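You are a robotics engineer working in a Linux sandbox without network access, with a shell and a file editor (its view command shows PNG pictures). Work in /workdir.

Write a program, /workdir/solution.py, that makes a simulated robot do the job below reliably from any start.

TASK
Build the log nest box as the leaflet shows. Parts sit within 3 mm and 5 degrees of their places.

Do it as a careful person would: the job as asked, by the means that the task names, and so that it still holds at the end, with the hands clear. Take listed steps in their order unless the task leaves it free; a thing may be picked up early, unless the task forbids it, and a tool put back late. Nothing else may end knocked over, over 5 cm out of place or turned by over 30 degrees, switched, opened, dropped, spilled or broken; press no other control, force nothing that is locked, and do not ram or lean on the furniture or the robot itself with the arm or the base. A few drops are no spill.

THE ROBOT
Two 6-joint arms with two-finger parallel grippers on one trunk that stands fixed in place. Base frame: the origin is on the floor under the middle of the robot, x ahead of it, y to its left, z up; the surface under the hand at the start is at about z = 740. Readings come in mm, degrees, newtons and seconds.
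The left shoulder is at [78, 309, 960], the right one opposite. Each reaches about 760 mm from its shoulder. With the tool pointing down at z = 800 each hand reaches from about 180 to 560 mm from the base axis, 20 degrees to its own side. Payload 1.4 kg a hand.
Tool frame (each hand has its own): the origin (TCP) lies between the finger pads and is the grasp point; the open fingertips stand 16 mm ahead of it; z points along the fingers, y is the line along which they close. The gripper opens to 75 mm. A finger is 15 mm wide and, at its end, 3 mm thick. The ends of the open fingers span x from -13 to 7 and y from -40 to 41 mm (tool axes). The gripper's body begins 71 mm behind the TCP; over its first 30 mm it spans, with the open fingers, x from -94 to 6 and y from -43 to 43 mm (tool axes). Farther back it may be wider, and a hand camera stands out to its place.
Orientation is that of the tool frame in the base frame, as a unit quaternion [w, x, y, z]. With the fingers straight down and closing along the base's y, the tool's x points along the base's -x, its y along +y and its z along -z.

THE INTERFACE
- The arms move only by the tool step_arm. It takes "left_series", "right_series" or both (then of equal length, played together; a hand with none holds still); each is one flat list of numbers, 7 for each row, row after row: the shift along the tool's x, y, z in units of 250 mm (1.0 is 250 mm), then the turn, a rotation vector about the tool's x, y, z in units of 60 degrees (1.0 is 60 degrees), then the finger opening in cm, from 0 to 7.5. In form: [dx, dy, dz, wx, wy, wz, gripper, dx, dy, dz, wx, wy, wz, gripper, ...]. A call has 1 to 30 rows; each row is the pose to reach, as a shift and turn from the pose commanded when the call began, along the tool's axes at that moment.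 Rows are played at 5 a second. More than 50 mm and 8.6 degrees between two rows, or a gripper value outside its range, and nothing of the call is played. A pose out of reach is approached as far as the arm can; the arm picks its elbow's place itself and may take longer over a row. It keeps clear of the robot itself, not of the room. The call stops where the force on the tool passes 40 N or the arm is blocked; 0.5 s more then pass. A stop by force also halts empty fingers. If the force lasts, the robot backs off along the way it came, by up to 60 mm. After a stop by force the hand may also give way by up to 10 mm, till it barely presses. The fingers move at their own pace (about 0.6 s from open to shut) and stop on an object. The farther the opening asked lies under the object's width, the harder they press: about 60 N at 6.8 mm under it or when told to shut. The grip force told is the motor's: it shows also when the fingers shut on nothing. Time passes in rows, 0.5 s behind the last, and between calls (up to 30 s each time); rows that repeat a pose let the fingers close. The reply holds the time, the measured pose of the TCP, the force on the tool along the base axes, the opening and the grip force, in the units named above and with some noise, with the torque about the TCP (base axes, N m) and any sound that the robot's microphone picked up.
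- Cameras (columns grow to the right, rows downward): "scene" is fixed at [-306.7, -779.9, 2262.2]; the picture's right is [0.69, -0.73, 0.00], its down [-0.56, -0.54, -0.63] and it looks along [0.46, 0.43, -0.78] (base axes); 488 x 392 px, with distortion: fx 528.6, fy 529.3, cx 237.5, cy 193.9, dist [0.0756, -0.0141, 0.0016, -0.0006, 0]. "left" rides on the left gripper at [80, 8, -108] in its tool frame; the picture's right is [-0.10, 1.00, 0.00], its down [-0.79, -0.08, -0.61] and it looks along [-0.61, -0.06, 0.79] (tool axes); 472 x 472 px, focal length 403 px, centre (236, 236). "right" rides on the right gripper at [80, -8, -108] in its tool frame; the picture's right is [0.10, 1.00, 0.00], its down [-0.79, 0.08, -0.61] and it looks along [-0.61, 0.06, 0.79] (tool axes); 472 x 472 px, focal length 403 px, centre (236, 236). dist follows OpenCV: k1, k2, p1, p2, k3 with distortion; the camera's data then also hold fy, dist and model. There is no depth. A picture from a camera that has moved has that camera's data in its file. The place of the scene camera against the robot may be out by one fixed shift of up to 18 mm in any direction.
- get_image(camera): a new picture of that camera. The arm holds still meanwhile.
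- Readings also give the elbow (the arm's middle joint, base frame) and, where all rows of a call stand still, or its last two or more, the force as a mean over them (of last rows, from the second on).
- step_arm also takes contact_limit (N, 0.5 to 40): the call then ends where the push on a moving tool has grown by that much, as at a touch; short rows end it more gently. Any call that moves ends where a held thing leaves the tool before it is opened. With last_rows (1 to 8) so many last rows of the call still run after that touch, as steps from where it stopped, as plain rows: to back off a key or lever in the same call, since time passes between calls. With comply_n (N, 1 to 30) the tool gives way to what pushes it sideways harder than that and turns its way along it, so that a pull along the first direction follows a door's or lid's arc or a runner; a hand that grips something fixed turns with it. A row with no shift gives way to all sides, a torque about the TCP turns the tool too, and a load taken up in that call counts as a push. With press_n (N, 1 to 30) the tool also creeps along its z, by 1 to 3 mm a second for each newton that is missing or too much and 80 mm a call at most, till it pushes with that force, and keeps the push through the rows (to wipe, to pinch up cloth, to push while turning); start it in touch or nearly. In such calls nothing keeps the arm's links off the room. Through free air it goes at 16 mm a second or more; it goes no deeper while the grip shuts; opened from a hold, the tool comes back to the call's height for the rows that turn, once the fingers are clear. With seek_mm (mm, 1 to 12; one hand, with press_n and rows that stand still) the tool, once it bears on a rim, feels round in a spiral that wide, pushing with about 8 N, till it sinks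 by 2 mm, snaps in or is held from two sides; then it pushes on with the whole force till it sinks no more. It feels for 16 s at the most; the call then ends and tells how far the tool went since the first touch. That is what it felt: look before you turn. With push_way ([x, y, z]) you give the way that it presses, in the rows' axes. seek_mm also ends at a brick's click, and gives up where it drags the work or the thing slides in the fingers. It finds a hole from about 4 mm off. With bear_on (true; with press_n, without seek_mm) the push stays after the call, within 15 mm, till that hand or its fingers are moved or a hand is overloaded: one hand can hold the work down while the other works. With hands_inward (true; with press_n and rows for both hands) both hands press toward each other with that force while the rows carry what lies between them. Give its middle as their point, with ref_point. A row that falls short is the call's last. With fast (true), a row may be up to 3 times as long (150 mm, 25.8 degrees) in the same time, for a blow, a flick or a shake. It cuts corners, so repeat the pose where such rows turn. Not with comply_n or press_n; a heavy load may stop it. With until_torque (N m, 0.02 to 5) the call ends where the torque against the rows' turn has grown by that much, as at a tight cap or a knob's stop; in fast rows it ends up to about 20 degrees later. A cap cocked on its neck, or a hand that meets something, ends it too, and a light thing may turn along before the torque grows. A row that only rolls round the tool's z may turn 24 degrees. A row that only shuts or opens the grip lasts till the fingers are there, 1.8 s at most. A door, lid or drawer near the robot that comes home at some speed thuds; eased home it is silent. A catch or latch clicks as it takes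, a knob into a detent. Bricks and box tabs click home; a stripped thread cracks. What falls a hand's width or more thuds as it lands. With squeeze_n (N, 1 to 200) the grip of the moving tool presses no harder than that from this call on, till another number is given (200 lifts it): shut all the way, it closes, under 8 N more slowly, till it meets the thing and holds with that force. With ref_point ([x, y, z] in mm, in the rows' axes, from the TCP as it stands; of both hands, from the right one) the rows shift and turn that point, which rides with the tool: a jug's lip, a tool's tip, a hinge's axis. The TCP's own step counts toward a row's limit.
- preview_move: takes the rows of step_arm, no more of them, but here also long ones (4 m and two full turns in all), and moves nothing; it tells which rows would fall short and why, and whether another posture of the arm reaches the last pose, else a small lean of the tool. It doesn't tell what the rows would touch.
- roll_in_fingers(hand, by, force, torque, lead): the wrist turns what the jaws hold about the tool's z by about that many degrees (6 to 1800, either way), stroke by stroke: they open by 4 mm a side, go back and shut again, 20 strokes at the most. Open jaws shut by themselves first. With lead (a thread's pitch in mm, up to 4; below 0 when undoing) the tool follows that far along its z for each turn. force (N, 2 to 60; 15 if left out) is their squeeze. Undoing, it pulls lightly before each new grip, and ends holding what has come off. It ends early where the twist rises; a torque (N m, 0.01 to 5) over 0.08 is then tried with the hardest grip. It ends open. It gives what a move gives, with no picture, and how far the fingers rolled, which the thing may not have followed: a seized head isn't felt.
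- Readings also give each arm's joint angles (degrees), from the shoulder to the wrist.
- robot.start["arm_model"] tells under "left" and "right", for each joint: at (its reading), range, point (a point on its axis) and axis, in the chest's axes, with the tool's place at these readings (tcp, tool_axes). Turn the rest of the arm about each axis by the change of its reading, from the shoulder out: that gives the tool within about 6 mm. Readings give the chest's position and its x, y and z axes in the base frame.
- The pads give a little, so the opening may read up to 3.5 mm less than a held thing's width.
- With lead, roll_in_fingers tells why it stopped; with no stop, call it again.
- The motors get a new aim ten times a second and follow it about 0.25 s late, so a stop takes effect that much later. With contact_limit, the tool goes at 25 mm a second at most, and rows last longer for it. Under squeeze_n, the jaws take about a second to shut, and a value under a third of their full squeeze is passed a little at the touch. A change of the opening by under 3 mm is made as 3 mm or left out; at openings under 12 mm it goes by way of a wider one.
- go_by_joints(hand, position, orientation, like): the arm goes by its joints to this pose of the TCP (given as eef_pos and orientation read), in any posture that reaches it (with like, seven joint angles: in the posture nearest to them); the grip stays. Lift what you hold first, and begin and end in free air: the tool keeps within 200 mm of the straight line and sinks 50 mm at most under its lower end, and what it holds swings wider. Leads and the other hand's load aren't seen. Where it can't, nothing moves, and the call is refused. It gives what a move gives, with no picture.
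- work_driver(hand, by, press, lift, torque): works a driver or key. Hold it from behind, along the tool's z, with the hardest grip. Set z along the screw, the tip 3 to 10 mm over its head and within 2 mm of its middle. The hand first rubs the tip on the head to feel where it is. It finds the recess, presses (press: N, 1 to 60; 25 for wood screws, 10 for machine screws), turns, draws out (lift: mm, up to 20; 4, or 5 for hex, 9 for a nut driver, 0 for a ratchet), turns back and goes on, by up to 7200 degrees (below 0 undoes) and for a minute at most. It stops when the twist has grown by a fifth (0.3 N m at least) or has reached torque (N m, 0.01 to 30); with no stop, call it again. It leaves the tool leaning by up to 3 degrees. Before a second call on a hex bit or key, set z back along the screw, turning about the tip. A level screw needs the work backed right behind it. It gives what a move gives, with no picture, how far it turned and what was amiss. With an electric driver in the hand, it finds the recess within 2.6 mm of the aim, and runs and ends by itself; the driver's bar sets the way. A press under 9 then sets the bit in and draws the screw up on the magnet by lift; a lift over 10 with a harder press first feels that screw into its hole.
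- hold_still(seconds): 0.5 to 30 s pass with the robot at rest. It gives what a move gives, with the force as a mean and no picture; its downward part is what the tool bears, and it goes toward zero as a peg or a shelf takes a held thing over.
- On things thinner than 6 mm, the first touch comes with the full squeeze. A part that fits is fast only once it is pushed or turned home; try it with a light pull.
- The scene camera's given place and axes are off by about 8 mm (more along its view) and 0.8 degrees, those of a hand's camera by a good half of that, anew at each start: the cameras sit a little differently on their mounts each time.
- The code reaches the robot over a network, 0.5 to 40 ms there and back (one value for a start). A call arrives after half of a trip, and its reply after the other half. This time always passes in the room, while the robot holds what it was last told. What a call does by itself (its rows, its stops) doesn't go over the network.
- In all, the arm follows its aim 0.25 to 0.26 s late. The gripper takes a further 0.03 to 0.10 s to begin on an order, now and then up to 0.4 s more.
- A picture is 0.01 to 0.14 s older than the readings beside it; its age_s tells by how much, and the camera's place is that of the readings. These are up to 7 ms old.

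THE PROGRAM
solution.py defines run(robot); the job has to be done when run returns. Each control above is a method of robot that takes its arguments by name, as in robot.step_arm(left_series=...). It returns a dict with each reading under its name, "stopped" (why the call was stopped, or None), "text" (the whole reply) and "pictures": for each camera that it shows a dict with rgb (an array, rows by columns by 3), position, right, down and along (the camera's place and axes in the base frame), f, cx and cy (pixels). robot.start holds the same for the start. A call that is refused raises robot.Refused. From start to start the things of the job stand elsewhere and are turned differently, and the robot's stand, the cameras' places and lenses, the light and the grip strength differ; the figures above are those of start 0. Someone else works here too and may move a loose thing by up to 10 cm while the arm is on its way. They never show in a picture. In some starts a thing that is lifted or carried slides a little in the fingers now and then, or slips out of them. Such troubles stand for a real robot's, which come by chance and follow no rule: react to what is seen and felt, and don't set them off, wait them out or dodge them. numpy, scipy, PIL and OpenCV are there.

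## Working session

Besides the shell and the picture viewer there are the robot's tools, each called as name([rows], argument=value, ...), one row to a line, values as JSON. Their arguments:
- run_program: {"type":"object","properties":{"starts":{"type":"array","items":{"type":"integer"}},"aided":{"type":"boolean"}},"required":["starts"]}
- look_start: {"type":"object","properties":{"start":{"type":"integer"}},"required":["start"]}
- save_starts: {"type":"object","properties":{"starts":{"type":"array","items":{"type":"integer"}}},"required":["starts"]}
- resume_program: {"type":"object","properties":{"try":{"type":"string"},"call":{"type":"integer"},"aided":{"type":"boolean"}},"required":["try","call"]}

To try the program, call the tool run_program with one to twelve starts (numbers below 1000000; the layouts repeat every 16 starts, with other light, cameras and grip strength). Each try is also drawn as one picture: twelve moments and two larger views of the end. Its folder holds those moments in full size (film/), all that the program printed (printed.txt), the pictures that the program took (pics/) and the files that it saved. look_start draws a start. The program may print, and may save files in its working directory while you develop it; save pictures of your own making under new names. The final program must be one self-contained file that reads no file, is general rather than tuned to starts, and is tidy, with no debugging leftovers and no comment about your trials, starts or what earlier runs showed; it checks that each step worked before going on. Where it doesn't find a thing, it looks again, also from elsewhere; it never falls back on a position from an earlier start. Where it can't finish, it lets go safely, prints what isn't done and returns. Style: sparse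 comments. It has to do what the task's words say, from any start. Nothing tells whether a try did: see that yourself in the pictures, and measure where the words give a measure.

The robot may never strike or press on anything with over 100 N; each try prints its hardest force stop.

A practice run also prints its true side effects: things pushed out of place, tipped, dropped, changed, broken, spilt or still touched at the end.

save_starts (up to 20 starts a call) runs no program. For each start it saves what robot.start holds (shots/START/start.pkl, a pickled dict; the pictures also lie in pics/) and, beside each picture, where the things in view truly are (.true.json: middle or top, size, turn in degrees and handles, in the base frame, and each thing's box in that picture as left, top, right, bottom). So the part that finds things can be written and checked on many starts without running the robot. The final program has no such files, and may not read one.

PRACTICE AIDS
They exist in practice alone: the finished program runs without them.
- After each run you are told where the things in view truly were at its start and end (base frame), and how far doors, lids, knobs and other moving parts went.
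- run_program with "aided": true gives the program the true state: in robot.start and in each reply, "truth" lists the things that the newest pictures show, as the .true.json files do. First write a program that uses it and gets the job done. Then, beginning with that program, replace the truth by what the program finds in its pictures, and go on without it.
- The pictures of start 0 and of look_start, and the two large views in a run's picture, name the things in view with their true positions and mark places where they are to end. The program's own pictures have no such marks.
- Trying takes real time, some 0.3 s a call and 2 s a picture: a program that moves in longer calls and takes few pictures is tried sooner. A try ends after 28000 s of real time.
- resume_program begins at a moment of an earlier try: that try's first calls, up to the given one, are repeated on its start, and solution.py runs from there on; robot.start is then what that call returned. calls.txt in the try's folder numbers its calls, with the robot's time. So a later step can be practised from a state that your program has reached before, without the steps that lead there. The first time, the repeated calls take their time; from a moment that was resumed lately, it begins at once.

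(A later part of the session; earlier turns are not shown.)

```bash
cd /workdir && cat src/e_plan.py
```

```text
# ---------------------------------------------------------------- planning

class Seat:
    """Where a part belongs, in the floor's frame, and the seats that carry it."""

    def __init__(self, name, kind, local, below=(), holed=None):
        self.name, self.kind, self.local, self.below, self.holed = name, kind, local, below, holed
        self.part, self.attempts, self.misses = None, 0, 0


def make_seats(front):
    """The leaflet's steps. front is the sign of the floor's y at the entrance."""
    seats, lengthwise = [], turn("z", 90)
    for k in range(4):
        below = seats[-2:]
        seats += [Seat(f"long log {2 * k + i + 1}", "long", shift(s * SHORT_NOTCH, 0, 16 + 28 * k) @ lengthwise, below)
                  for i, s in enumerate((1, -1))]
        kind, below = "short" if k < 3 else "gable", seats[-2:]
        seats += [Seat(f"short log {2 * k + i + 1}" if k < 3 else ("plain gable", "holed gable")[i], kind,
                       shift(0, s * LONG_NOTCH, 30 + 28 * k), below, s == front if k == 3 else None)
                  for i, s in enumerate((-front, front))]
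    return seats + [Seat("ridge log", "ridge", shift(z=157.9) @ lengthwise, seats[-2:]),
                    Seat("roof", "roof", shift(z=127.2) @ lengthwise, seats[-2:])]


class Grasps:
    """Ways to take a kind of part, upright or rolled over: tool poses in the part's frame, cheapest first."""

    # heights of the fingertips and of the part's top there, its width, the opening, offsets along the part, most tilt
    SIZES = {("long", 0): (4, 24, 18, 36, (-14, -28, -42), 46), ("long", 90): (3, 14, 28, 44, (-14, -34, 28, -80), 40),
             ("short", 0): (4, 24, 18, 36, (-12, -24, -32), 46), ("short", 90): (3, 14, 28, 44, (-14, -32, 26, -70), 40),
             ("gable", 0): (29, 58, 18, 40, (-20, -30, -50, 50), 58), ("gable", 90): (3, 18, 64.3, 75, (-12, 6), 34),
             ("ridge", 0): (2.5, 14, 14, 33, (-14, -28, -40), 46), ("ridge", 90): (2.5, 11, 17.6, 35, (-14, -36, 30, -80), 46),
             ("ridge", 180): (2.5, 14, 14, 33, (-14, -36, 30, -80), 46),
             ("roof", 0): (66, 85, 14, 32, (-6, -18, -45, -80), 64), ("floor", 0): (18.5, 30, 18, 40, (0, -16, -32), 40)}

    def __init__(self, kind, roll):
        tips, top, self.width, opening, offsets, most = self.SIZES[kind, roll]
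        rows = []

        def tool(pitch, tilt):
            lean, low = turn("x", tilt) @ turn("y", -pitch) @ DOWN, tips - (1 + abs(tilt) / 8) * (tilt != 0)
            if kind == "roof" and abs(tilt) > 20:  # too steep to pinch: the shut fingers hook over the crest
                return shift(0, np.sign(tilt) * self.width / 2, top) @ lean @ shift(0, np.sign(tilt) * 14, 8), 0
            span = top - max(low, min(tips, 4))
            gap = opening if tilt == 0 else min(75, self.width * np.cos(tilt * RAD) + span * abs(np.sin(tilt * RAD)) + 9)
            height = low - apply(lean, box((-6.2, 6.2), (-gap / 2 - 3, gap / 2 + 3), (16.2,)))[:, 2].min()
            return shift(0, -np.tan(tilt * RAD) * (height - top + span / 2), height) @ lean, gap

        for pitch, tilt in itertools.product((-10, 0, 8, 15, 21, 27, 33, 39, 45),
                                             (0, *np.outer((8, 15, *range(22, most + 1, 6)), (1, -1)).ravel())):
            (leaning, gap), level = tool(pitch, tilt), tool(pitch, 0)[0]
            for lane, facing, offset in itertools.product((-LONG_NOTCH, LONG_NOTCH) if kind == "floor" else (0,), (0, 180), offsets):
                cost = abs(pitch - 17) / 14 + 2 * (pitch > 40) + abs(offsets[0] - offset) / 22 + abs(tilt) / 3 + 3 * (tilt != 0)
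                lower = 18 * (kind == "gable" and abs(offset) > 40)
                place = inv(resting(kind, roll)) @ shift(0, lane, -lower) @ turn("z", facing) @ shift(offset)
                lifts = kind != "roof" or (offset > -20 and tilt == 0)
                if tilt == 0 or not lower:
                    rows.append((cost + lower / 4, place @ leaning, place @ level, gap, tilt, lifts))
                if tilt == 0 and kind in ("long", "short", "ridge"):
                    rows.append((cost + 3, place @ level, place @ level, self.width + 8, 0, lifts))
        rows.sort(key=lambda r: r[0])
        self.cost, self.tool, self.carrying, self.opening, self.tilt, self.lifts = map(np.array, zip(*rows))
        self.level = self.lifts & (self.tilt == 0)


GRASPS = {key: Grasps(*key) for key in Grasps.SIZES}
HALF_TURN = turn("z", 180)
TWINS = {"long": resting("long", 180), "short": resting("short", 180), "gable": HALF_TURN, "ridge": HALF_TURN}
HOVER = {"long": 36, "short": 36, "gable": 36, "ridge": 43, "roof": 40}
BACK_OFF = {"long": 52, "short": 52, "gable": 58, "ridge": 45, "roof": 45, "floor": 50}


class Plan:
    """One hand takes one part with one grasp and brings it to a goal pose."""

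    def __init__(self, hand, part, grasps, index):
        self.hand, self.part, self.cost, self.goal = hand, part, grasps.cost[index], None
        self.tool, self.opening, self.tilt = grasps.tool[index], grasps.opening[index], grasps.tilt[index]
        self.carrying, self.width = grasps.carrying[index], grasps.width


def clearance(points, bodies):
    """Least distance from points to (shape, pose) bodies, up to 60 mm."""
    points, least = points.reshape(-1, 3), 60.0
    for shape, m in bodies:
        near = points[norm(points - apply(m, shape.centre)) < norm(shape.size) / 2 + 60]
        if len(near):
            least = min(least, shape.distance(apply(inv(m), near)).min())
    return least


def clear_of_trunk(side, tools):
    """Whether the wrist and the camera keep off the plate that carries the arms."""
    wrist, camera = (tools[..., :3, :] @ [x, 0, z, 1] for x, z in ((-44, -100), (90, -115)))
    return ((wrist[..., 0] > np.interp(wrist[..., 2], (890, 950, 1000), (244, 230, 150))) & (tools[..., 1, 3] * side > -170) &
            (camera[..., 0] > np.interp(camera[..., 2], (875, 900), (186, 90))) &
            ((norm((camera - axis_of(side))[..., :2]) > 128) | (camera[..., 2] > 1030)))


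class Planner:
    def __init__(self, world, hands):
        self.world, self.hands = world, hands

    def obstacles(self, *ignored):
        return [(p.shape, p.pose) for p in self.world.parts if p not in ignored and not isinstance(p.parent, Hand)]

    @staticmethod
    def reaches(hand, tools, room):
        """Which of many nearby tool poses a hand reaches, allowing for its error about there."""
        raw = inverse(hand.side, tools)
        fine = joint_room(raw) > -12
        sample = raw[fine.argmax()] if fine.any() else hand.joints
        tools = forward(hand.side, sample) @ inv(hand.pose_at(sample)) @ tools
        return (joint_room(inverse(hand.side, tools)) > room - 4) & clear_of_trunk(hand.side, tools)

    def can_work(self, hand, tool, away, opening, bodies, room):
        """Whether a hand can come to a pose from a pose farther away without touching anything."""
        ends = np.array([hand.solve(tool), hand.solve(away)])
        if (joint_room(ends) < [room, 2]).any() or not all(clear_of_trunk(hand.side, forward(hand.side, q)) for q in ends):
            return False
        points, elbow, wrist = swept([away, *between(away, tool, 18)], hand_points(opening)), *chain(hand.side, ends[0])[2:4]
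        body = points[:, -len(BODY_POINTS):]
        return (clearance(points, bodies) > 2.5 and clearance(body, bodies) > 9 and body[..., 2].min() > TABLE + 10 and
                clearance(np.linspace(elbow[:3, 3], wrist[:3, 3], 9), bodies) > 55 and self.world.clear_of_leaflet(body, 0).all())

    def takes(self, hand, part, bodies=None, at=None, allowed=True):
        """Plans for taking a part, cheapest first."""
        grasps, built = part.grasps, isinstance(part.parent, Part) and at is None
        for other, tool in part.shunned if at is None else ():
            allowed = allowed & ((other is not hand) | (np.abs(grasps.tool - tool)[:, :3] * [1, 1, 1, 0.01] > 0.13).any((1, 2)))
        at = part.pose if at is None else at
        bodies = self.obstacles(part) if bodies is None else bodies
        if built:
            bodies = [b for b in bodies if norm(apply(inv(b[1]), part.middle)[:2]) > 12]
        options = np.flatnonzero(self.reaches(hand, at @ grasps.tool, 5) & allowed)
        for i in np.r_[options[:40], options[40::max(1, len(options) // 40)]]:
            tool = at @ grasps.tool[i]
            away = shift(z=BACK_OFF[part.kind]) @ tool if built else tool @ shift(z=-BACK_OFF[part.kind])
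            if self.can_work(hand, tool, away, grasps.opening[i], bodies, 5):
                yield Plan(hand, part, grasps, i)

    def can_seat(self, hand, kind, tool, bodies, room):
        return self.can_work(hand, tool, shift(z=HOVER[kind]) @ tool, GRASPS[kind, 0].width + 12, bodies, room)

    def seating_grasps(self, hand, kind, goal, bodies, room):
        """The grasps with which a hand can put a part at a goal pose, either way round."""
        grasps = GRASPS[kind, 0]
        fine = np.zeros(len(grasps.cost), bool)
        for end in (goal, goal @ HALF_TURN):
            for i in np.flatnonzero(grasps.level & self.reaches(hand, end @ grasps.tool, room) & (grasps.cost < 4))[:16]:
                fine[i] |= self.can_seat(hand, kind, end @ grasps.tool[i], bodies, room)
        return fine

    def transfer(self, part, goal, bodies):
        """The cheapest plan that brings a part straight to a goal pose, or to that pose turned half round."""
        best, grasps = None, part.grasps
        for hand, end in itertools.product(self.hands, (goal, goal @ HALF_TURN)):
            allowed = grasps.level & self.reaches(hand, end @ grasps.tool, 6)
            for plan in self.takes(hand, part, allowed=allowed) if allowed.any() else ():
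                if self.can_seat(hand, part.kind, end @ plan.tool, bodies, 6):
                    plan.goal, plan.cost = end, plan.cost + abs(hand.solve(end @ plan.tool)[5]) / 90
                    best = plan if best is None or plan.cost < best.cost else best
                    break
        return best

    def meeting(self, giver, part, hold):
        """How a fallen part, held with the tool at a pose in its frame, can pass to the other hand a quarter turn round.

        Gives that hand's plan, whose goal is the pose where they meet, and the half turn that the part is counted with.
        """
        taker, grasps, bodies = giver.other, GRASPS[part.kind, part.roll - 90], self.obstacles(part)
        angles = RNG.uniform((-180, -60, -35), (180, 60, 35), (6000, 3))
        tools = poses_of(Rotation.from_euler("ZXY", angles, degrees=True), RNG.uniform((300, -190, 880), (540, 190, 1010), (6000, 3))) @ DOWN
        room = joint_room(inverse(giver.side, tools))
        fine = (room > 12) & clear_of_trunk(giver.side, tools) & (np.abs(angles[:, 1]) > 25)
        tools, room, options = tools[fine], room[fine], []
        crowding = sum(np.exp(-norm(tools[:, :2, 3] - m[:2, 3]) / 120) * 6 for shape, m in bodies if shape is SHAPES["floor"])
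        for twin, i in itertools.product((np.eye(4), TWINS[part.kind]), np.flatnonzero(grasps.level & (grasps.opening > grasps.width + 10))):
            others = tools @ (inv(hold) @ twin @ grasps.tool[i])
            least = np.minimum(room, joint_room(inverse(taker.side, others))) if len(tools) else room
            apart = ((tools - others) @ [-44, 0, -166, 1])[:, 1] * giver.side
            cost = np.where((least > 12) & (apart > 130) & clear_of_trunk(taker.side, others), crowding - np.minimum(least, 30) / 4, np.inf)
            options += [(cost[k] + grasps.cost[i], k, i, twin) for k in np.argsort(cost)[:2] if cost[k] < np.inf]
        for _, k, i, twin in sorted(options, key=lambda option: option[0]):
            at, plan = tools[k] @ inv(hold), Plan(taker, part, grasps, i)
            plan.tool = twin @ plan.tool
            other, back = at @ plan.tool, shift(z=-BACK_OFF[part.kind])
            if all(clearance(swept([a, *between(a, a @ back, 18)], hand_points(opening)), hand_bodies(b, width)) > 9 for a, opening, b, width in (
                    (other, plan.opening, tools[k], part.grasps.width), (tools[k], part.grasps.width + 14, other, plan.width))):
                if (clearance(apply(at, part.shape.skin), bodies) > 30 and self.can_work(taker, other, other @ back, plan.opening, bodies, 8)
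                        and self.can_work(giver, tools[k], tools[k] @ back, 75, bodies, 8)):
                    plan.goal = at
                    return plan, twin

    def giving_grasps(self, hand, part):
        """The grasps of a fallen part from which a hand can pass it on."""
        grasps, fine = part.grasps, np.zeros(len(part.grasps.cost), bool)
        for i in np.flatnonzero(grasps.level & (grasps.cost < 3)):
            fine[i] = self.meeting(hand, part, grasps.tool[i]) is not None
        return fine

    def room_round(self, part, poses, keep_out=()):
        """Distance from a part, at each of some poses on the table, to the nearest other thing or edge."""
        world, size = self.world, np.abs(part.rest[:3, :3]) @ part.shape.size
        room = depth_in((world.inland > 0) & (opened(world.foreign > 0, 2, 2) == 0) & ~world.footprints([*self.obstacles(part), *keep_out]))
        lanes = (0,) if size[1] < 30 else np.linspace(-1, 1, 5) * (size[1] / 2 - 9)
        points = apply(inv(part.rest), box(np.linspace(-1, 1, 7) * (size[0] / 2 - 6), lanes, (0,)))
        return room[world.cell_of(swept(poses, points))].min(1)

    def spots(self, part, keep_out=()):
        """Free places on the table for a part, as poses, and the room round each."""
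        xy = self.world.cells[(self.world.inland > 25) & (self.world.cells[..., 0] < 650)]
        poses = np.tile([on_table(0, 0, yaw) @ part.rest for yaw in range(0, 360, 15)], (len(xy), 1, 1))
        poses[:, :2, 3] += np.repeat(xy, 24, 0)
        room = self.room_round(part, poses, keep_out)
        return poses[room > 21], room[room > 21]

    def parking(self, part, holds, wish, keep_out):
        """The best (cost, pose) on the table for a part, for each (hand, tool pose in the part's frame) that holds it."""
        (spots, room), bodies = self.spots(part, keep_out), self.obstacles(part)
        promising = wish.promising(spots) if wish else np.ones(len(spots), bool)
        for hand, tool in holds:
            q, radius = inverse(hand.side, spots @ tool), norm(spots[:, :2, 3] - axis_of(hand.side)[:2])
            cost = (norm(spots[:, :3, 3] - part.middle) / 400 + np.abs(radius - 370) / 150 + 2 * np.exp((21 - room) / 14) +
                    np.abs(q[:, 5]) / 70 + RNG.random(len(q)) * 0.3)
            order = np.flatnonzero((joint_room(q) > 8) & promising & clear_of_trunk(hand.side, spots @ tool))
            order = order[np.argsort(cost[order])][np.unique(np.geomspace(1, len(order), 40).astype(int)) - 1] if len(order) else []
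            yield next(((cost[k], spots[k]) for k in order if self.can_work(
                hand, spots[k] @ tool, spots[k] @ tool @ shift(z=-55), min(part.grasps.width + 18, 75), bodies, 5)
                and (wish is None or wish.holds(spots[k]))), None)

    def route(self, hand, goal):
        """A joint path to a goal that keeps the hand, and what it holds, clear of everything."""
        points = hand_points(max(hand.opening, hand.grip))[::2]
        if hand.held:
            points = np.vstack([points, apply(hand.held.local, hand.held.shape.skin)])
        bodies, best = self.obstacles(), None
        if not hand.other.parked:
            bodies += hand_bodies(hand.other.pose, hand.other.opening) + [(p.shape, p.pose) for p in [hand.other.held] if p]
        errors = [hand.error(q, np.zeros(6)) for q in (hand.joints, goal)]

        def room_at(poses):
            cloud = swept(poses, points)
            return min(clearance(cloud, bodies), cloud[..., 2].min() - TABLE + 4)

        wanted = min(18, room_at([hand.pose]) - 2, room_at([hand.pose_at(goal)]) - 2)
        for height, swing in [(h, None) for h in (0, 815, 850, 885, 920, 955, 985, 1010)] + list(itertools.product((1035, 1070), (None, 0, 1))):
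            up, down = [hand.joints, *self.raised(hand, hand.joints, height)], [goal, *self.raised(hand, goal, height)]
            ends = up[-1], down[-1]
            stops = up + ([] if swing is None else [np.r_[ends[swing][0], ends[1 - swing][1:]]]) + down[::-1]
            qs = np.vstack([np.linspace(a, b, int(np.abs(a - b).max() / 2.5) + 2) for a, b in zip(stops, stops[1:])])
            share = np.abs(qs - qs[0]).sum(1) / (np.abs(qs - qs[0]).sum(1) + np.abs(qs - goal).sum(1) + 1e-9)
            room = room_at([forward(hand.side, q) @ errors[int(s > 0.5)] for q, s in zip(qs, share)])
            if best is None or room > best[0] + 1:
                best = (room, stops[1:])
            if room >= wanted:
                break
        note('route', hand.name, 'h', height, 'room %.0f wanted %.0f' % (best[0], wanted)) if best[0] < wanted else 0  #D
        return best[1]

    @staticmethod
    def raised(hand, q, height):
        """Joint stops that lift the tool to a height, drawing it in where the reach demands."""
        tool, stops = hand.pose_at(q), []
        while tool[2, 3] < height - 3:
            rise, inward = min(35, height - tool[2, 3]), (axis_of(hand.side) - tool[:3, 3])[:2]
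            for draw, lean in itertools.product((0, 12, 25, 45), (0, 8, -8)):
                higher = shift(*inward / norm(inward) * draw, rise) @ tool @ turn("y", lean)
                q = hand.solve(higher)
                if joint_room(q) > 0:
                    break
            else:
                break
            tool = higher
            stops.append(q)
        return stops


class Wish:
    """That a part should lie where a hand can take it, past some bodies, with one of the grasps marked for that hand."""

    def __init__(self, planner, part, grasps, bodies):
        self.planner, self.part, self.grasps, self.bodies = planner, part, grasps, bodies

    def promising(self, spots):
        fine = np.zeros(len(spots), bool)
        for hand, allowed in self.grasps.items():
            for tool in self.part.grasps.tool[allowed][:4]:
                fine |= joint_room(inverse(hand.side, spots @ tool)) > 10
        return fine

    def holds(self, at):
        return any(next(self.planner.takes(hand, self.part, self.bodies, at, allowed), None) for hand, allowed in self.grasps.items())
```

```bash
cd /workdir && sed -n 1,370p src/f_task.py
```

```text
# ---------------------------------------------------------------- the job

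NOTCHES = {"long": LONG_NOTCH, "short": SHORT_NOTCH, "gable": SHORT_NOTCH, "ridge": LONG_NOTCH, "roof": LONG_NOTCH}
IN_HAND = np.diag([2.5, 0.4, 2.5, 1.2, 2.5, 0.7]) ** 2
IN_SEAT = np.diag([0.9, 0.9, 0.5, 1.5, 0.3, 0.6]) ** 2
SLIP = np.diag([5, 0.3, 4, 1, 5, 0.7]) ** 2
TUMBLE = np.diag([4, 4, 6, 6, 3, 2.0]) ** 2
ON_SIDE = adjoint(turn("x", 90))
SITE_SURROUND = Shape([(OTHER, box((-125, 125), (-130, 130), (0, 100)))])


class GiveUp(Exception):
    """The job cannot be finished."""


class Builder:
    def __init__(self, robot):
        self.robot, self.world = robot, World()
        self.hands = [Hand(robot, name, self.world) for name in SIDE]
        self.hands[0].other, self.hands[1].other = self.hands[::-1]
        self.planner, self.seats, self.eyes = Planner(self.world, self.hands), [], []
        self.floor, self.dropped = None, None

    # ---- getting about

    def travel(self, hand, q, grip=None, exact=False):
        if not hand.other.parked and not hand.other.held:
            self.park(hand.other)
        path, pace = self.planner.route(hand, q), 0.8 if hand.held else 1.0
        if exact:
            hand.settle(path, grip, pace)
        else:
            hand.play(path + [q], grip, pace)
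        if hand.adrift or np.abs(hand.joints - q).max() > (1.6 if exact else 3):
            note('resync', hand.adrift, hand.joints - q)  #D
            hand.jump(q)
            if exact:
                hand.settle([q])

    def park(self, hand):
        hand.play(self.planner.route(hand, hand.home))
        if hand.adrift or not hand.parked:
            hand.jump(hand.home)

    def recover(self, hand):
        """After a stop the commanded pose is unknown: rise into free air and set it anew."""
        for _ in range(3):
            try:
                hand.play(self.planner.raised(hand, hand.joints, min(hand.pose[2, 3] + 60, 1000)))
                hand.jump(np.clip(hand.joints, JOINT_MIN + 3, JOINT_MAX - 3))
                return
            except (Stopped, self.robot.Refused):
                continue

    # ---- finding the parts

    def prepare(self):
        for hand in sorted(self.hands, key=lambda h: -h.side * h.reading[1, 3]):
            hand.jump(hand.home)
        for hand in self.hands:
            shots = [(self.robot.start["pictures"][hand.name], self.robot.start[hand.name + "_gripper_width"])]
            self.travel(hand, inverse(hand.side, polar(hand.side, -15, 280, 1000)))
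            shots.append((hand.snap(), hand.opening))
            hand.camera.calibrate([(View(picture, hand.camera, opening), opening) for picture, opening in shots])
            hand.look(shots[1][0])
            for bearing, radius, pitch in ((-42, 350, 3), (-15, 395, 8), (10, 300, 0)):
                self.travel(hand, inverse(hand.side, polar(hand.side, bearing, radius, 990, pitch)), 0)
                hand.look()

    def lookouts(self, hand):
        """Many safe poses to look from, as joints and as poses: off the railing, the leaflet, the parts and a busy hand."""
        world = self.world
        bearing, radius, height, *angles = RNG.uniform((-70, 150, 880, -115, -35, -45), (55, 660, 1040, 115, 35, 35), (14000, 6)).T
        bearing *= hand.side
        angles[0] += bearing
        places = np.c_[radius * np.cos(bearing * RAD), radius * np.sin(bearing * RAD), height] + axis_of(hand.side) * [1, 1, 0]
        tools = poses_of(Rotation.from_euler("ZXY", np.transpose(angles), degrees=True), places) @ DOWN
        q = inverse(hand.side, tools)
        fine = (joint_room(q) > 3) & (places[:, 0] > 190) & (places[:, 1] * hand.side > -110) & clear_of_trunk(hand.side, tools)
        q, tools = q[fine][:1500], (hand.pose @ inv(hand.reading) @ tools[fine])[:1500]
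        corners = swept(tools, HAND_CORNERS)
        widest = (corners[..., 1] * hand.side).max(1) * hand.side
        safe = (np.abs(widest) < 530) | (world.inland[world.cell_of(np.c_[np.full(len(widest), 450), widest])] > 10)
        safe &= world.clear_of_leaflet(corners, 30) & (corners[..., 2].min(1) > TABLE + 115)
        for part in world.parts:
            top = apply(part.pose, part.shape.corners)[:, 2].max()
            safe &= ((norm(corners[..., :2] - part.middle[:2]) > 170) | (corners[..., 2] > top + 35)).all(1)
        if hand.other.held:
            inmost = (apply(hand.other.pose, HAND_CORNERS)[:, 1] * hand.side).max()
            safe &= (corners[..., 1] * hand.side).min(1) > inmost + 55
        return q[safe], tools[safe]

    def look_at(self, targets, cells=(), hands=None):
        """Take the view that shows most of some (part, worth) targets, best from the side, and of points on the table.

        Gives the hand that looked, if any, and the share of each target that was in view.
        """
        best = (0.03, None, None, None, None)
        for hand in hands or self.hands:
            qs, tools = self.lookouts(hand)
            if not len(qs):
                continue
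            eyes, view = tools @ hand.camera.mount, hand.view
            backs, ease = np.linalg.inv(eyes), 1 / (1 + np.abs(qs - hand.joints).max(1) / 200 + 0.3 * hand.parked)
            hidden = {grip: grow(hand.camera.hidden(view, grip), 10) for grip in (0, 75)}
            for eye in self.eyes[-5:]:
                ease *= np.clip(norm(eyes[:, :3, 3] - eye) / 120, 0.4, 1)

            def shown(points, grip):
                points = swept(backs, points)
                uv = view.pixels(points)
                inside = (np.abs(uv - view.middle) < 215).all(-1) & (points[..., 2] > 100) & (points[..., 2] < 450)
                return inside & ~view.lookup(hidden[grip], uv)

            for grip in hidden:
                score, shares = 0.02 * shown(np.reshape(cells, (-1, 3)), grip).sum(1), np.zeros((len(targets), len(qs)))
                for k, (part, worth) in enumerate(targets):
                    shares[k] = shown(apply(part.pose, part.shape.skin[::9] * [1.15, 1, 1]), grip).mean(1)
                    towards = eyes[:, :3, 3] - part.middle
                    side_on = np.minimum(np.abs(towards @ part.pose[:3, 1]) / norm(towards), 0.5 if part.parent is None else 1)
                    score = score + shares[k] ** 8 * worth * (0.3 + side_on) * np.minimum(330 / norm(towards), 1.3)
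                i = (score * ease).argmax()
                if score[i] * ease[i] > best[0]:
                    best = (score[i] * ease[i], hand, qs[i], grip, shares[:, i])
        _, hand, q, grip, shares = best
        if hand:
            self.travel(hand, q, grip)
            hand.look()
            self.eyes.append(hand.view.eye[:3, 3])
        return hand, shares

    def search(self, looks, enough=lambda: False):
        """Look about until all parts are known, or enough of them."""
        world = self.world
        for _ in range(looks):
            if not world.missing() or enough():
                return
            leads = [p for p in world.leads if p.tries < 3.5 and world.inland[world.cell_of(p.middle)] > 10]
            unseen = (world.searched < 1) & grow(world.inland > 0, 3) & (world.leaflet < 20) & ~world.footprints(self.planner.obstacles())
            cells = world.cells[::3, ::3][unseen[::3, ::3]]
            note('search', world.missing(), len(leads), 'leads', len(cells), 'cells')  #D
            tried = [p.tries for p in leads]
            hand, shares = self.look_at([(p, (1.5 + p.likely) / (1 + p.tries)) for p in leads], np.c_[cells, np.full(len(cells), TABLE)])
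            if hand is None:
                world.searched[:], world.leads, world.upset = 0, [], True
                continue
            for lead, tries, share in zip(leads, tried, shares):
                for p in world.leads:
                    p.tries = tries + share ** 3 if norm(p.middle - lead.middle) < 30 else p.tries

    def is_holed(self, gable):
        for _ in range(4):
            if gable.hole[1] < 0.6 and gable.hole[0] < 0.1 and gable in self.world.loose():
                self.look_at([(gable, 1)])
        note('hole', gable.middle, gable.hole)  #D
        return gable.hole[0] > 0.15 * gable.hole[1]

    # ---- taking and setting down

    def approach(self, plan):
        """Bring the open fingers round a part; False if it is no longer there."""
        hand, part = plan.hand, plan.part
        built, back = isinstance(part.parent, Part), BACK_OFF[part.kind]

        def away():
            return shift(z=back) @ part.pose @ plan.tool if built else part.pose @ plan.tool @ shift(z=-back)

        planned = part.pose
        part.shunned.append((hand, plan.tool))
        for attempt in range(3):
            q = hand.solve(away())
            if joint_room(q) < -3:
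                return False
            self.travel(hand, q, plan.opening, exact=True)
            hand.look()
            if part not in self.world.parts or norm(part.pose[:3, 3] - planned[:3, 3]) > 15:
                part.shunned = []
                return False
            miss = to_twist(inv(hand.pose) @ away())
            note('approach', part.kind, 'miss', miss, 'seen', part.seen, 'q %.2f %.2f' % (part.quality, hand.view.quality))  #D
            if hand.view.quality > 0.5 and norm(miss[:3]) < 5 and norm(miss[3:]) < 2.5:
                break
        if norm(miss[:2]) > 12:
            return False
        hand.glide(part.pose @ plan.tool, 9)
        miss = to_twist(inv(hand.pose) @ part.pose @ plan.tool)
        note('at grasp', miss)  #D
        if norm(miss[:3]) > (1.5 if plan.tilt else 3) and not hand.adrift:
            hand.play(hand.dither(hand.solve(part.pose @ plan.tool, hand.joints), 1.7, 5))
            miss = to_twist(inv(hand.pose) @ part.pose @ plan.tool)
            note('at grasp', miss)  #D
        if norm(miss[:3]) > (10 if plan.tilt else 7):
            hand.glide(away())
            return False
        return True

    def pinch(self, plan, force=200):
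        hand = plan.hand
        hand.fingers(0, squeeze_n=force)
        note('pinch width', hand.opening, 'tilt', plan.tilt, 'pitch %.0f' % (np.arcsin(abs(plan.tool[0, 2])) / RAD))  #D
        return abs(hand.opening - plan.width + 0.5) < 2.5 or (plan.tilt != 0 and -6 < hand.opening - plan.width < 12)

    def let_go(self, hand, opening, rise, along_fingers=False):
        hand.fingers(opening)
        hand.held = None
        hand.glide(hand.pose @ shift(z=-rise) if along_fingers else shift(z=rise) @ hand.pose, 14)

    def pick(self, plan):
        hand, part, world = plan.hand, plan.part, self.world
        part.tries += 1
        if not self.approach(plan):
            return False
        built = isinstance(part.parent, Part)
        if not self.pinch(plan):
            world.loosen(part, flat_spread(part.local, 6, 4))
            self.let_go(hand, plan.opening, BACK_OFF[part.kind], not built)
            hand.look()
            return False
        if part.seat:
            part.seat.part, part.seat = None, None
        self.grasped(plan)
        hand.glide(shift(z=HOVER[part.kind]) @ hand.pose if built else shift(z=10) @ hand.pose @ shift(z=-38), 14)
        before = part.local  #D
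        hand.look()
        note('in hand', to_twist(inv(before) @ part.local), 'seen', part.seen, 'q %.2f' % part.quality, 'w', hand.opening)  #D
        return self.still_holds(hand)

    def grasped(self, plan):
        """Note that a part is in the hand, centred and turned flat between the pads."""
        hand, part = plan.hand, plan.part
        m, width, across = inv(hand.pose) @ part.pose, part.grasps.width, 2 if part.roll == 90 else 1
        middle = apply(inv(m), np.array([0, 0, 8.0]))
        middle[across] = part.shape.centre[across]
        middle, axis = apply(m, middle), np.cross(m[:3, across], [0, np.sign(m[1, across]), 0])
        angle = np.arcsin(norm(axis)) / RAD
        left = np.clip((hand.opening - width + 0.3) / 0.27, 0, angle) if hand.opening > width + 1 else 0
        square = from_twist(np.r_[0, 0, 0, axis / (norm(axis) + 1e-9) * (angle - left)])
        axes = ON_SIDE if part.roll == 90 else np.eye(6)
        spread = IN_HAND + np.diag([0, 0, 0, plan.tilt / 4, 0, 0]) ** 2
        self.world.put(part, hand, shift(*middle * [1, 0, 1]) @ square @ shift(*-middle) @ m, axes @ spread @ axes.T, axes @ SLIP @ axes.T)
        hand.held, part.shunned, part.handy = part, [], False

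    def still_holds(self, hand):
        if hand.held and hand.opening < 9:
            note('DROPPED', hand.held.kind, hand.held.middle)  #D
            self.world.lose(hand.held)
            self.dropped, hand.held = (hand.held, hand.held.pose), None
        return hand.held is not None

    def carry(self, hand, goal):
        """Bring the held part to a pose and look; False if it was lost on the way."""
        q = hand.solve(goal @ inv(hand.held.local))
        if joint_room(q) < -3:
            return False
        self.travel(hand, q, exact=True)
        if self.still_holds(hand):
            self.world.loosen(hand.held, np.diag([0.7, 0.05, 0.7, 0.1, 0.7, 0.1]) ** 2)
            hand.look()
        return self.still_holds(hand)

    def set_down(self, hand, wish=None, keep_out=()):
        """Put the held part on a free place of the table, if possible as wished."""
        part, world = hand.held, self.world
        for _ in range(3):
            places = (next(self.planner.parking(part, [(hand, inv(part.local))], *terms)) for terms in ((wish, keep_out), (None, keep_out), (None, ())))
            place = next(filter(None, places), None)
            if not place or not self.carry(hand, shift(z=30) @ place[1]):
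                return False
            if self.planner.room_round(part, [place[1]])[0] > 5:
                break
            note('! place taken')  #D
        hand.glide(shift(z=-1.5) @ place[1] @ inv(part.local), 7)
        at = part.laid(part.pose)
        world.put(part, None, at, flat_spread(at, 3, 2))
        self.let_go(hand, min(part.grasps.width + 18, 75), BACK_OFF[part.kind], True)
        hand.look()
        note('set down', part.kind, part in world.parts, part.middle, 'q %.2f' % part.quality, 'wish', wish is not None)  #D
        part.tries = 0
        return part in world.parts

    def relocate(self, part, wish, keep_out):
        """Move a part to a free place on the table, with the hand that can best meet the wish."""
        lifts = part.grasps.lifts
        plans = [p for hand in self.hands for p in itertools.islice(self.planner.takes(hand, part, allowed=lifts), 0, 9, 3)]
        options = []
        for aim in (wish, None) if plans else ():
            places = self.planner.parking(part, [(p.hand, p.carrying) for p in plans], aim, keep_out)
            options = options or [(plan.cost + place[0], k) for k, (plan, place) in enumerate(zip(plans, places)) if place]
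        note('relocate', part.kind, part.middle, options and (plans[min(options)[1]].hand.name, plans[min(options)[1]].tilt, round(min(options)[0], 1)))  #D
        if not options:
            return None
        plan = plans[min(options)[1]]
        return self.pick(plan) and self.set_down(plan.hand, wish, keep_out)

    def stand_up(self, part, site, keep_out):
        """Roll a fallen part back by a quarter turn: one hand lifts it and passes it to the other."""
        planner = self.planner
        grasps = {hand: planner.giving_grasps(hand, part) for hand in self.hands}
        plans = [next(planner.takes(hand, part, allowed=grasps[hand]), None) for hand in self.hands]
        note('stand up', part.kind, part.roll, part.middle, [g.sum() for g in grasps.values()], [p and round(p.cost, 1) for p in plans])  #D
        if not any(plans):
            return self.relocate(part, Wish(planner, part, grasps, planner.obstacles(part)), keep_out)
        plan = min(filter(None, plans), key=lambda p: p.cost)
        return self.pick(plan) and self.hand_over(plan.hand) and self.set_down(plan.hand.other, self.wish_for(part, site), keep_out)

    def hand_over(self, giver):
        part, taker = giver.held, giver.other
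        plan, twin = self.planner.meeting(giver, part, inv(part.local)) or (None, None)
        note('hand over', plan and (plan.goal[:3, 3], heading(plan.goal), plan.tool[:3, 3], twin[2, 2]))  #D
        if not plan or not self.carry(giver, plan.goal):
            return False
        if not self.approach(plan):
            return False
        if not self.pinch(plan):
            self.let_go(taker, plan.opening, BACK_OFF[part.kind], True)
            return False
        opening, part.roll, part.local = min(part.grasps.width + 14, 75), part.roll - 90, part.local @ twin
        self.grasped(plan)
        self.let_go(giver, opening, BACK_OFF[part.kind], True)
        taker.look()
        note('handed', part.local[:3, 3], 'q %.2f' % part.quality, 'w', taker.opening)  #D
        return self.still_holds(taker)

    def slide(self, plan):
        """Pinch or hook a broad part and draw it over the table to the plan's goal."""
        hand, part, hooked = plan.hand, plan.part, plan.opening == 0
        if not self.approach(plan):
            return
        if hooked or self.pinch(plan, 14 if plan.tilt else 200):
            hold = inv(part.pose) @ shift(z=-4 if hooked else 1.5) @ hand.pose
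            path = [hand.solve(m @ hold) for m in between(part.pose, plan.goal, 14)]
            hand.play(hand.leading(list(itertools.takewhile(lambda q: joint_room(q) > -3, path))))
            at = hand.pose @ inv(hold)
            self.world.put(part, None, on_table(*at[:2, 3], heading(at)), flat_spread(at, 7 + 5 * hooked, 5 + 2 * hooked))
            part.shunned = []
        self.let_go(hand, plan.opening, BACK_OFF[part.kind], not hooked)
        hand.look()
        note('slid', part.kind, part in self.world.parts, part.middle, heading(part.pose), 'goal', plan.goal[:2, 3], heading(plan.goal), plan.tilt)  #D

    def slide_plan(self, part, goal):
        plans, grasps, bodies = [], part.grasps, self.planner.obstacles(part)
        for hand in self.hands:
            pull = (inv(part.pose) @ goal)[:2, 3]
            allowed = self.planner.reaches(hand, goal @ grasps.tool, 5)
            allowed &= (grasps.opening > 0) | (np.sign(grasps.tool[:, 1, 2]) * pull[1] < -0.9 * norm(pull))
            for plan in self.planner.takes(hand, part, allowed=allowed):
                way = [m @ plan.tool for m in between(part.pose, goal, 30)]
                if min(joint_room(hand.solve(m)) for m in way) > 2 and clearance(swept(way, hand_points(plan.opening)), bodies) > 6:
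                    plan.goal = goal
                    plans.append(plan)
                    break
        return min(plans, key=lambda p: p.cost, default=None)

    def draw_near(self, part):
        """Slide a broad part that is too far off to be lifted toward the nearer arm."""
        inward = min(((axis_of(side) - part.middle) * [1, 1, 0] for side in SIDE.values()), key=norm)
        for distance, swerve in itertools.product((190, 140, 90, 45), (0, 20, -20, 45, -45)):
            goal = shift(*apply(turn("z", swerve), inward) * distance / norm(inward)) @ part.pose
            if (norm(inward) - distance > 370 and not self.in_the_way(part, goal, 12, 40) and
                    self.world.inland[self.world.cell_of(apply(goal, part.shape.corners))].min() > 25):
                plan = self.slide_plan(part, goal)
                if plan:
                    return self.slide(plan)

    # ---- the building site

    def seats_for(self, site):
        """The entrance faces the robot."""
        return make_seats(1 if site[:2, 1] @ [-1, 0.1] > 0 else -1)
```

```bash
cd /workdir && sed -n 371,730p src/f_task.py
```

```text
    def strain(self, site):
        """How awkward the hardest seats are to reach with the floor at a pose."""
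        total = 0
        for seat in self.seats_for(site)[-8:]:
            grasps, hand = GRASPS[seat.kind, 0], self.hands[seat.kind in ("short", "roof")]
            tools = site @ seat.local @ grasps.tool[grasps.level]
            for room in (14, 28):
                fine = self.planner.reaches(hand, tools, room) & self.planner.reaches(hand, shift(z=45) @ tools, room - 4)
                total += grasps.cost[grasps.level][fine].min(initial=30 if room < 20 else 2)
        return total

    def in_the_way(self, part, goal, margin, end_margin):
        way = between(part.pose, goal, 25)
        return [p for p in self.world.loose() if p is not part and (
            clearance(apply(p.pose, p.shape.skin), [(part.shape, m) for m in way]) < margin or
            clearance(apply(p.pose, p.shape.skin), [(part.shape, goal)]) < end_margin)]

    def choose_site(self, floor):
        yaw, sites = heading(floor.pose), [floor.pose]
        sites += [on_table(x, y, yaw - wrap(yaw, 90)) for x in range(340, 480, 15) for y in range(-60, 61, 20)]
        costs = []
        for site in sites:
            inside = self.world.inland[self.world.cell_of(apply(site, floor.shape.corners))].min()
            costs.append(0.5 * self.strain(site) + max(0, 28 - inside) + (site is not sites[0]) * 0.7 + abs(site[0, 3] - 405) / 40 +
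                         sum(0.5 + 6 * (p.kind == "roof") for p in self.in_the_way(floor, site, 8, 22)) +
                         sum(p.kind == "roof" for p in self.in_the_way(floor, site, 0, 60)))
        note('site', sites[int(np.argmin(costs))][:2, 3], min(costs), 'now', costs[0], floor.middle)  #D
        return sites[int(np.argmin(costs))]

    def wish_for(self, part, site, seat=None, alone=False):
        """That a hand can take a part straight to its seat, once the seats before that are filled."""
        if part.roll:
            return None
        seats = self.seats or self.seats_for(site)
        seat = seat or [s for s in seats if s.kind == part.kind][-2:][int(part.kind == "gable" and part.hole[0] > 0.15 * part.hole[1])]
        built = [(SHAPES[s.kind], site @ s.local) for s in seats[:seats.index(seat)]]
        at_seat = [body for body, s in zip(built, seats) if norm(s.local[:2, 3] - seat.local[:2, 3]) > 5]
        loose = [(p.shape, p.pose) for p in self.world.loose() if p is not part and p.kind != "floor" and not alone]
        grasps = {hand: self.planner.seating_grasps(hand, part.kind, site @ seat.local, at_seat, 8) for hand in self.hands}
        return Wish(self.planner, part, grasps, [(SHAPES["floor"], site), *built, *loose])

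    def set_up_site(self):
        """Bring the floor to where both arms can build on it, clearing its way first."""
        floor, self.seats = None, []
        for attempt in range(20):
            self.empty_hands()
            self.guarded(self.search, 16 if attempt == 0 else 2)
            self.guarded(self.search, 40, lambda: self.world.loose("floor"))
            if not self.world.loose("floor"):
                raise GiveUp("the floor was not found")
            if floor not in self.world.parts or attempt == 9:
                floor = self.floor = self.world.loose("floor")[0]
                site = self.choose_site(floor)
            miss = to_twist(inv(site) @ floor.pose)
            if norm(miss[:3]) < 15 and abs(miss[5]) < 6:
                break
            way = [(floor.shape, m) for m in between(floor.pose, site, 30)] + [(SITE_SURROUND, site)]
            blockers = sorted(self.in_the_way(floor, site, 8, 22), key=lambda p: (p.tries, p.middle[0]))
            plan = None if blockers else self.slide_plan(floor, site)
            if blockers:
                blockers[0].tries += 1
                self.guarded(self.relocate, blockers[0], self.wish_for(blockers[0], site), way)
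            elif plan:
                self.guarded(self.slide, plan)
            else:
                halfway = between(floor.pose, site, 35)
                plan = next(filter(None, (self.slide_plan(floor, m) for m in halfway[-2::-1])), None)
                if plan is None:
                    raise GiveUp("the floor is out of reach")
                self.guarded(self.slide, plan)
        self.seats = self.seats_for(floor.pose)

    def guarded(self, action, *arguments):
        """Run one action; after a stop, get back to a safe state."""
        try:
            return action(*arguments)
        except (Stopped, self.robot.Refused) as reason:
            note('STOPPED', reason)  #D
            for hand in self.hands:
                if not self.still_holds(hand):
                    hand.grip = min(hand.opening + 14, 75) if hand.grip == 0 else hand.grip
                if hand.adrift:
                    self.recover(hand)
            return False

    def empty_hands(self):
        for hand in self.hands:
            for _ in range(3):
                if hand.held:
                    self.guarded(self.set_down, hand, None, [(SITE_SURROUND, p.pose) for p in self.world.loose("floor")])
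            if hand.held:
                raise GiveUp("a part could not be set down")

    # ---- seating a part

    def target(self, seat, follow=0.7):
        """The seat's pose on the floor, moved by a share of the way to where its supports really are."""
        if self.floor not in self.world.parts:
            raise Stopped("the floor has been moved")
        local = seat.local
        if len(seat.below) == 2 and all(s.part for s in seat.below):
            notch = []
            for s in seat.below:
                crossing = apply(inv(s.local), local[:3, 3]) * [1, 0, 0] + [0, 0, 21]
                if s.part.local[:3, 0] @ s.local[:3, 0] < 0:
                    crossing[0] *= -1
                notch.append(apply(inv(local) @ s.part.local, crossing))
            a, b = sorted(notch, key=lambda n: n[0])
            middle, skew = np.clip((a + b) / 2 * follow, -1.5, 1.5), (b[1] - a[1]) / (b[0] - a[0]) / RAD
            local = local @ shift(*middle[:2]) @ turn("z", np.clip(max(follow, 0) * skew, -1, 1))
        return self.floor.pose @ local

    def misfit(self, part, goal):
        """How far the part's two notches are from their places, along the goal's axes."""
        notches = box((-NOTCHES[part.kind], NOTCHES[part.kind]), (0,), (5,))
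        return apply(inv(goal) @ part.pose, notches) - notches

    def off_seat(self, part, seat):
        """The part's offset from its seat as a share of what is allowed."""
        goal = self.floor.pose @ seat.local
        goal = goal if goal[:3, 0] @ part.pose[:3, 0] > 0 else goal @ HALF_TURN
        roll = np.arctan2(*(inv(goal) @ part.pose)[2, 1:3]) / RAD
        note('sits?', seat.name, self.misfit(part, goal).ravel(), 'roll %.1f q %.2f' % (roll, part.quality), part.seen)  #D
        return max((np.abs(self.misfit(part, goal)) / [2.2 if part.kind == "roof" else 2.8, 2.8, 3.2]).max(), abs(roll) / 5)

    def descend(self, hand, joints_for, top, wiggle):
        """Lower the held part. The wrist circles, so that the notches find each other; last, their play is used to plumb the wall."""
        circling = np.linspace(top - 8.5, 2.5, top - 4 if wiggle else 5)
        steps = [(h, 0.7) for h in (top - 3, top - 6, *circling)]
        steps += [(h, -1.2) for h in (2, 1.5, 1, 0, -1.5, -3, -3)] if wiggle else [(h, 0.6) for h in (1, -5, -7, -7)]
        path = np.array(hand.leading([joints_for(*step) for step in steps], 0.02))
        radius = np.r_[0, 0, np.linspace(0.5, 1, len(circling)), 0.45, 0.2] * wiggle
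        phase = np.arange(len(radius)) * 72 * RAD
        path[:len(radius), 3:5] += np.c_[np.cos(phase) / 240, np.sin(phase) / 166] * radius[:, None] / RAD
        hand.play(path)

    def seat_part(self, plan, seat):
        hand, part, world, floor = plan.hand, plan.part, self.world, self.floor
        flip = np.eye(4) if plan.goal[:3, 0] @ self.target(seat)[:3, 0] > 0 else HALF_TURN
        roof, top, watcher = part.kind == "roof", HOVER[part.kind] - 17, None

        def goal(follow=0.7):
            return self.target(seat, follow) @ flip

        def joints_for(height, follow=0.7):
            return hand.solve(shift(z=height) @ goal(follow) @ inv(part.local), hand.joints)

        def misfit_seen():
            for camera in filter(None, (hand, watcher)):
                camera.look()
            return self.misfit(part, goal())

        def report(tag):  #D
            note(tag, self.misfit(part, goal()).ravel(), 'roll %.1f' % to_twist(inv(goal()) @ part.pose)[3], 'q %.2f/%.2f' % (hand.view.quality, part.quality), part.seen, watcher and 'W %.2f' % watcher.view.quality)  #D

        if not self.carry(hand, shift(z=HOVER[part.kind]) @ goal()):
            return False
        report('hover')  #D
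        for attempt in range(5):
            if not watcher and (roof or attempt >= 2):
                watcher = self.look_at([(part, 1), (self.seats[7].part or floor, 0.5)], hands=[hand.other])[0]
            for _ in range(4):
                if joint_room(joints_for(top)) < -3:
                    return False
                hand.settle([joints_for(top)])
                miss = misfit_seen() - [0, 0, top]
                if not self.still_holds(hand) or part.quality < 0.35:
                    return False
                report('above')  #D
                if (np.abs(miss) < [2 if roof else 2.5, 2.5, 5]).all():
                    break
            self.descend(hand, joints_for, top, 0 if roof else 4.5 + attempt / 2)
            report('felt')  #D
            world.loosen(floor, flat_spread(floor.local, 0.8, 0.4))
            world.loosen(part, np.diag([0.2, 0.05, 0.2, 0.1, 0.3, 0.1]) ** 2)
            miss = misfit_seen()
            report('down')  #D
            home = miss[:, 2].max() < 3 and np.abs(miss[:, 0]).max() < (1.6 if roof else 4)
            if home or attempt == 4 or not self.still_holds(hand):
                break
            hand.glide(shift(z=top) @ goal() @ inv(part.local), 7)
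        if not hand.held:
            return False
        if home and not roof:
            world.put(part, floor, inv(floor.pose) @ goal(), IN_SEAT, TUMBLE)
        else:
            world.put(part, floor, inv(floor.pose) @ part.pose, TUMBLE / 9, TUMBLE)
        seat.part, part.seat, seat.misses = part, seat, seat.misses + 1
        self.let_go(hand, plan.width + 13, 50)
        world.loosen(floor, flat_spread(floor.local, 1, 0.5))
        misfit_seen()
        report('released')  #D
        return self.confirm(seat, doubt=not home)

    def confirm(self, seat, doubt):
        """Make sure that a part sits in its seat, in doubt from more sides; else strike it off."""
        part, world = seat.part, self.world
        part.play = TUMBLE
        for looks in range(4):
            clear = part.seen > 30 and part.quality > 0.5
            if not doubt and clear and self.off_seat(part, seat) < (0.8 if looks == 0 else 1):
                part.play = None
                return True
            if looks == 3 or (looks == 2 and clear):
                break
            doubt = False
            world.loosen(part, IN_SEAT)
            self.look_at([(part, 1)])
        note('! not seated', seat.name, clear)  #D
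        self.strike_off(seat)
        if part.quality < 0.35:
            world.lose(part)
        return False

    def strike_off(self, seat):
        """A seat counts as empty, and so do those that rest on it."""
        if seat.part:
            seat.part.seat, seat.part = None, None
        for other in self.seats:
            if seat in other.below and other.part:
                self.strike_off(other)

    def candidates(self, seat):
        parts = [p for p in self.world.loose(seat.kind) if seat.holed is None or self.is_holed(p) == seat.holed]
        return [p for p in parts if p in self.world.parts]

    def above(self, seat, part=None):
        """What a hand must keep clear of at a seat: not the parts right under its fingers."""
        under = [s.part for s in self.seats if s.part and norm(s.local[:2, 3] - seat.local[:2, 3]) < 5]
        return self.planner.obstacles(part, self.floor, *under)

    def work_on(self, seat):
        """One step toward filling a seat: seat a part, or move one so that it can be done."""
        world, planner, site = self.world, self.planner, self.floor.pose
        surround, goal = [(SITE_SURROUND, site)], self.target(seat)
        parts = sorted((p for p in world.parts if p.parent is self.floor and not p.seat), key=lambda p: -p.middle[2])
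        if len(parts) > 1 or parts and (parts[0].kind != seat.kind or seat.attempts % 3 == 0):
            if self.relocate(parts[0], self.wish_for(parts[0], site), surround):
                world.lose(parts[0])
                self.search(5, lambda: parts[0].kind not in world.missing())
            return
        if not parts:
            self.search(15, lambda: self.candidates(seat))
            parts = self.candidates(seat)
        if not parts:
            return self.uncover(surround) if seat.attempts > 2 else None
        parts.sort(key=lambda p: norm(p.middle - site[:3, 3]) + 70 * p.tries)
        for part in world.loose():
            if part.roll and (part.tries < 2 or part in parts and all(p.roll for p in parts)):
                part.tries += 0.5
                if self.stand_up(part, site, surround) is not None:
                    return
        plans = [None if p.roll else planner.transfer(p, goal, self.above(seat, p)) for p in parts]
        if plans[0] is None and any(plans) and norm(parts[0].middle - site[:3, 3]) < 250 and parts[0].tries < 2:
            if self.relocate(parts[0], self.wish_for(parts[0], site, seat), surround) is not None:
                return
        if any(plans):
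            plan = min(filter(None, plans), key=lambda p: p.cost + norm(p.part.middle - site[:3, 3]) / 70 + p.part.tries)
            note('---', seat.name, 'plans', sum(map(bool, plans)), (plan.hand.name, plan.part.middle, round(plan.cost, 1)))  #D
            return self.pick(plan) and self.seat_part(plan, seat)
        note('---', seat.name, 'plans 0')  #D
        wanted = sorted(parts, key=lambda p: p.middle[0] + 50 * p.tries)
        if any(planner.seating_grasps(hand, seat.kind, goal, self.above(seat, parts[0]), 6).any() for hand in self.hands):
            for part in wanted:
                if self.relocate(part, self.wish_for(part, site, seat), surround) is not None:
                    return
            if seat.kind == "roof":
                wanted[0].shunned = wanted[0].shunned[-2:]
                return self.draw_near(wanted[0])
            spot = wanted[0].middle
        else:
            spot = goal[:3, 3]
        for part in sorted(world.loose(), key=lambda p: norm(p.middle - spot))[:4]:
            part.shunned = []
            if part is not self.floor and self.relocate(part, None, surround + [(SITE_SURROUND, shift(*spot[:2], TABLE))]) is not None:
                return

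    def uncover(self, keep_out):
        """Move the part that lies nearest to something that cannot be made out, which it may hide or prop up."""
        pairs = [(p.shape.distance(apply(inv(p.pose) @ lead.pose, lead.shape.skin)).min(), k)
                 for k, p in enumerate(self.world.loose()) for lead in self.world.leads if p is not self.floor]
        if pairs and min(pairs)[0] < 40:
            part = self.world.loose()[min(pairs)[1]]
            self.relocate(part, self.wish_for(part, self.floor.pose), keep_out + [(SITE_SURROUND, shift(*part.middle[:2], TABLE))])

    def look_ahead(self):
        """Move a late part that the walls would shut off, while it can still be reached."""
        site = self.floor.pose
        for part in self.world.loose("ridge") + self.world.loose("gable"):
            if not part.handy and not part.roll and part.tries < 3 and norm(part.middle - site[:3, 3]) < 330 and part in self.world.parts:
                if not self.wish_for(part, site, alone=True).holds(part.pose):
                    if self.relocate(part, self.wish_for(part, site), [(SITE_SURROUND, site)]) is None:
                        continue
                part.handy = part.tries == 0

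    def build(self):
        self.prepare()
        checkpoint(self)  #D
        self.carry_on()

    def carry_on(self):
        for _ in range(150):
            checkpoint(self)  #D
            if self.floor not in self.world.parts:
                self.set_up_site()
                continue
            seat = next((s for s in self.seats if s.part is None), None)
            if seat is None:
                return
            seat.attempts += 1
            if seat.attempts > 12:
                raise GiveUp(f"the {seat.name} could not be seated")
            if seat.attempts == 1:
                self.guarded(self.look_ahead)
            elif seat.misses > 1:
                seat.misses = 0
                if not all(self.guarded(self.confirm, s, True) for s in seat.below):
                    continue
            self.empty_hands()
            self.guarded(self.work_on, seat)
            self.empty_hands()
            if self.dropped:
                self.guarded(self.find_dropped, seat)
            if self.seats[-1].part:
                self.guarded(self.confirm, self.seats[-1], True)

    def find_dropped(self, seat):
        """A part that fell just over its seat may lie in it or near; else it is sought on the table."""
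        (part, at), self.dropped, goal = self.dropped, None, self.target(seat)
        if part.kind == seat.kind and not seat.part and norm((at - goal)[:2, 3]) < 15 and not part.roll:
            goal = goal if goal[:3, 0] @ at[:3, 0] > 0 else goal @ HALF_TURN
            self.world.put(part, self.floor, inv(self.floor.pose) @ goal, TUMBLE / 4, TUMBLE)
            seat.part, part.seat = part, seat
            self.confirm(seat, True)
        self.search(10, lambda: part.kind not in self.world.missing())

    def withdraw(self):
        """Let go of anything held, as low as can be done, and take the hands away."""
        for hand in self.hands:
            if hand.held and not self.guarded(self.set_down, hand) and hand.held:
                lowest = apply(hand.held.pose, hand.held.shape.corners)[:, 2].min()
                self.guarded(lambda: hand.play(hand.line(shift(z=TABLE - lowest) @ hand.pose), contact_limit=10))
                self.guarded(self.let_go, hand, 60, 50)
        for hand in self.hands:
            for _ in range(2):
                if not hand.parked:
                    self.guarded(self.park, hand)


def run(robot):
    builder = Builder(robot)
    try:
        builder.build()
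    except (GiveUp, Stopped, robot.Refused) as reason:
        note('GiveUp:', reason)  #D
        print(f"Stopped: {reason}.")
    finally:
        builder.withdraw()
    left = [seat.name for seat in builder.seats or make_seats(1) if seat.part is None]
    print("Not done: " + ", ".join(left) + "." if left else "The nest box is built.")
```

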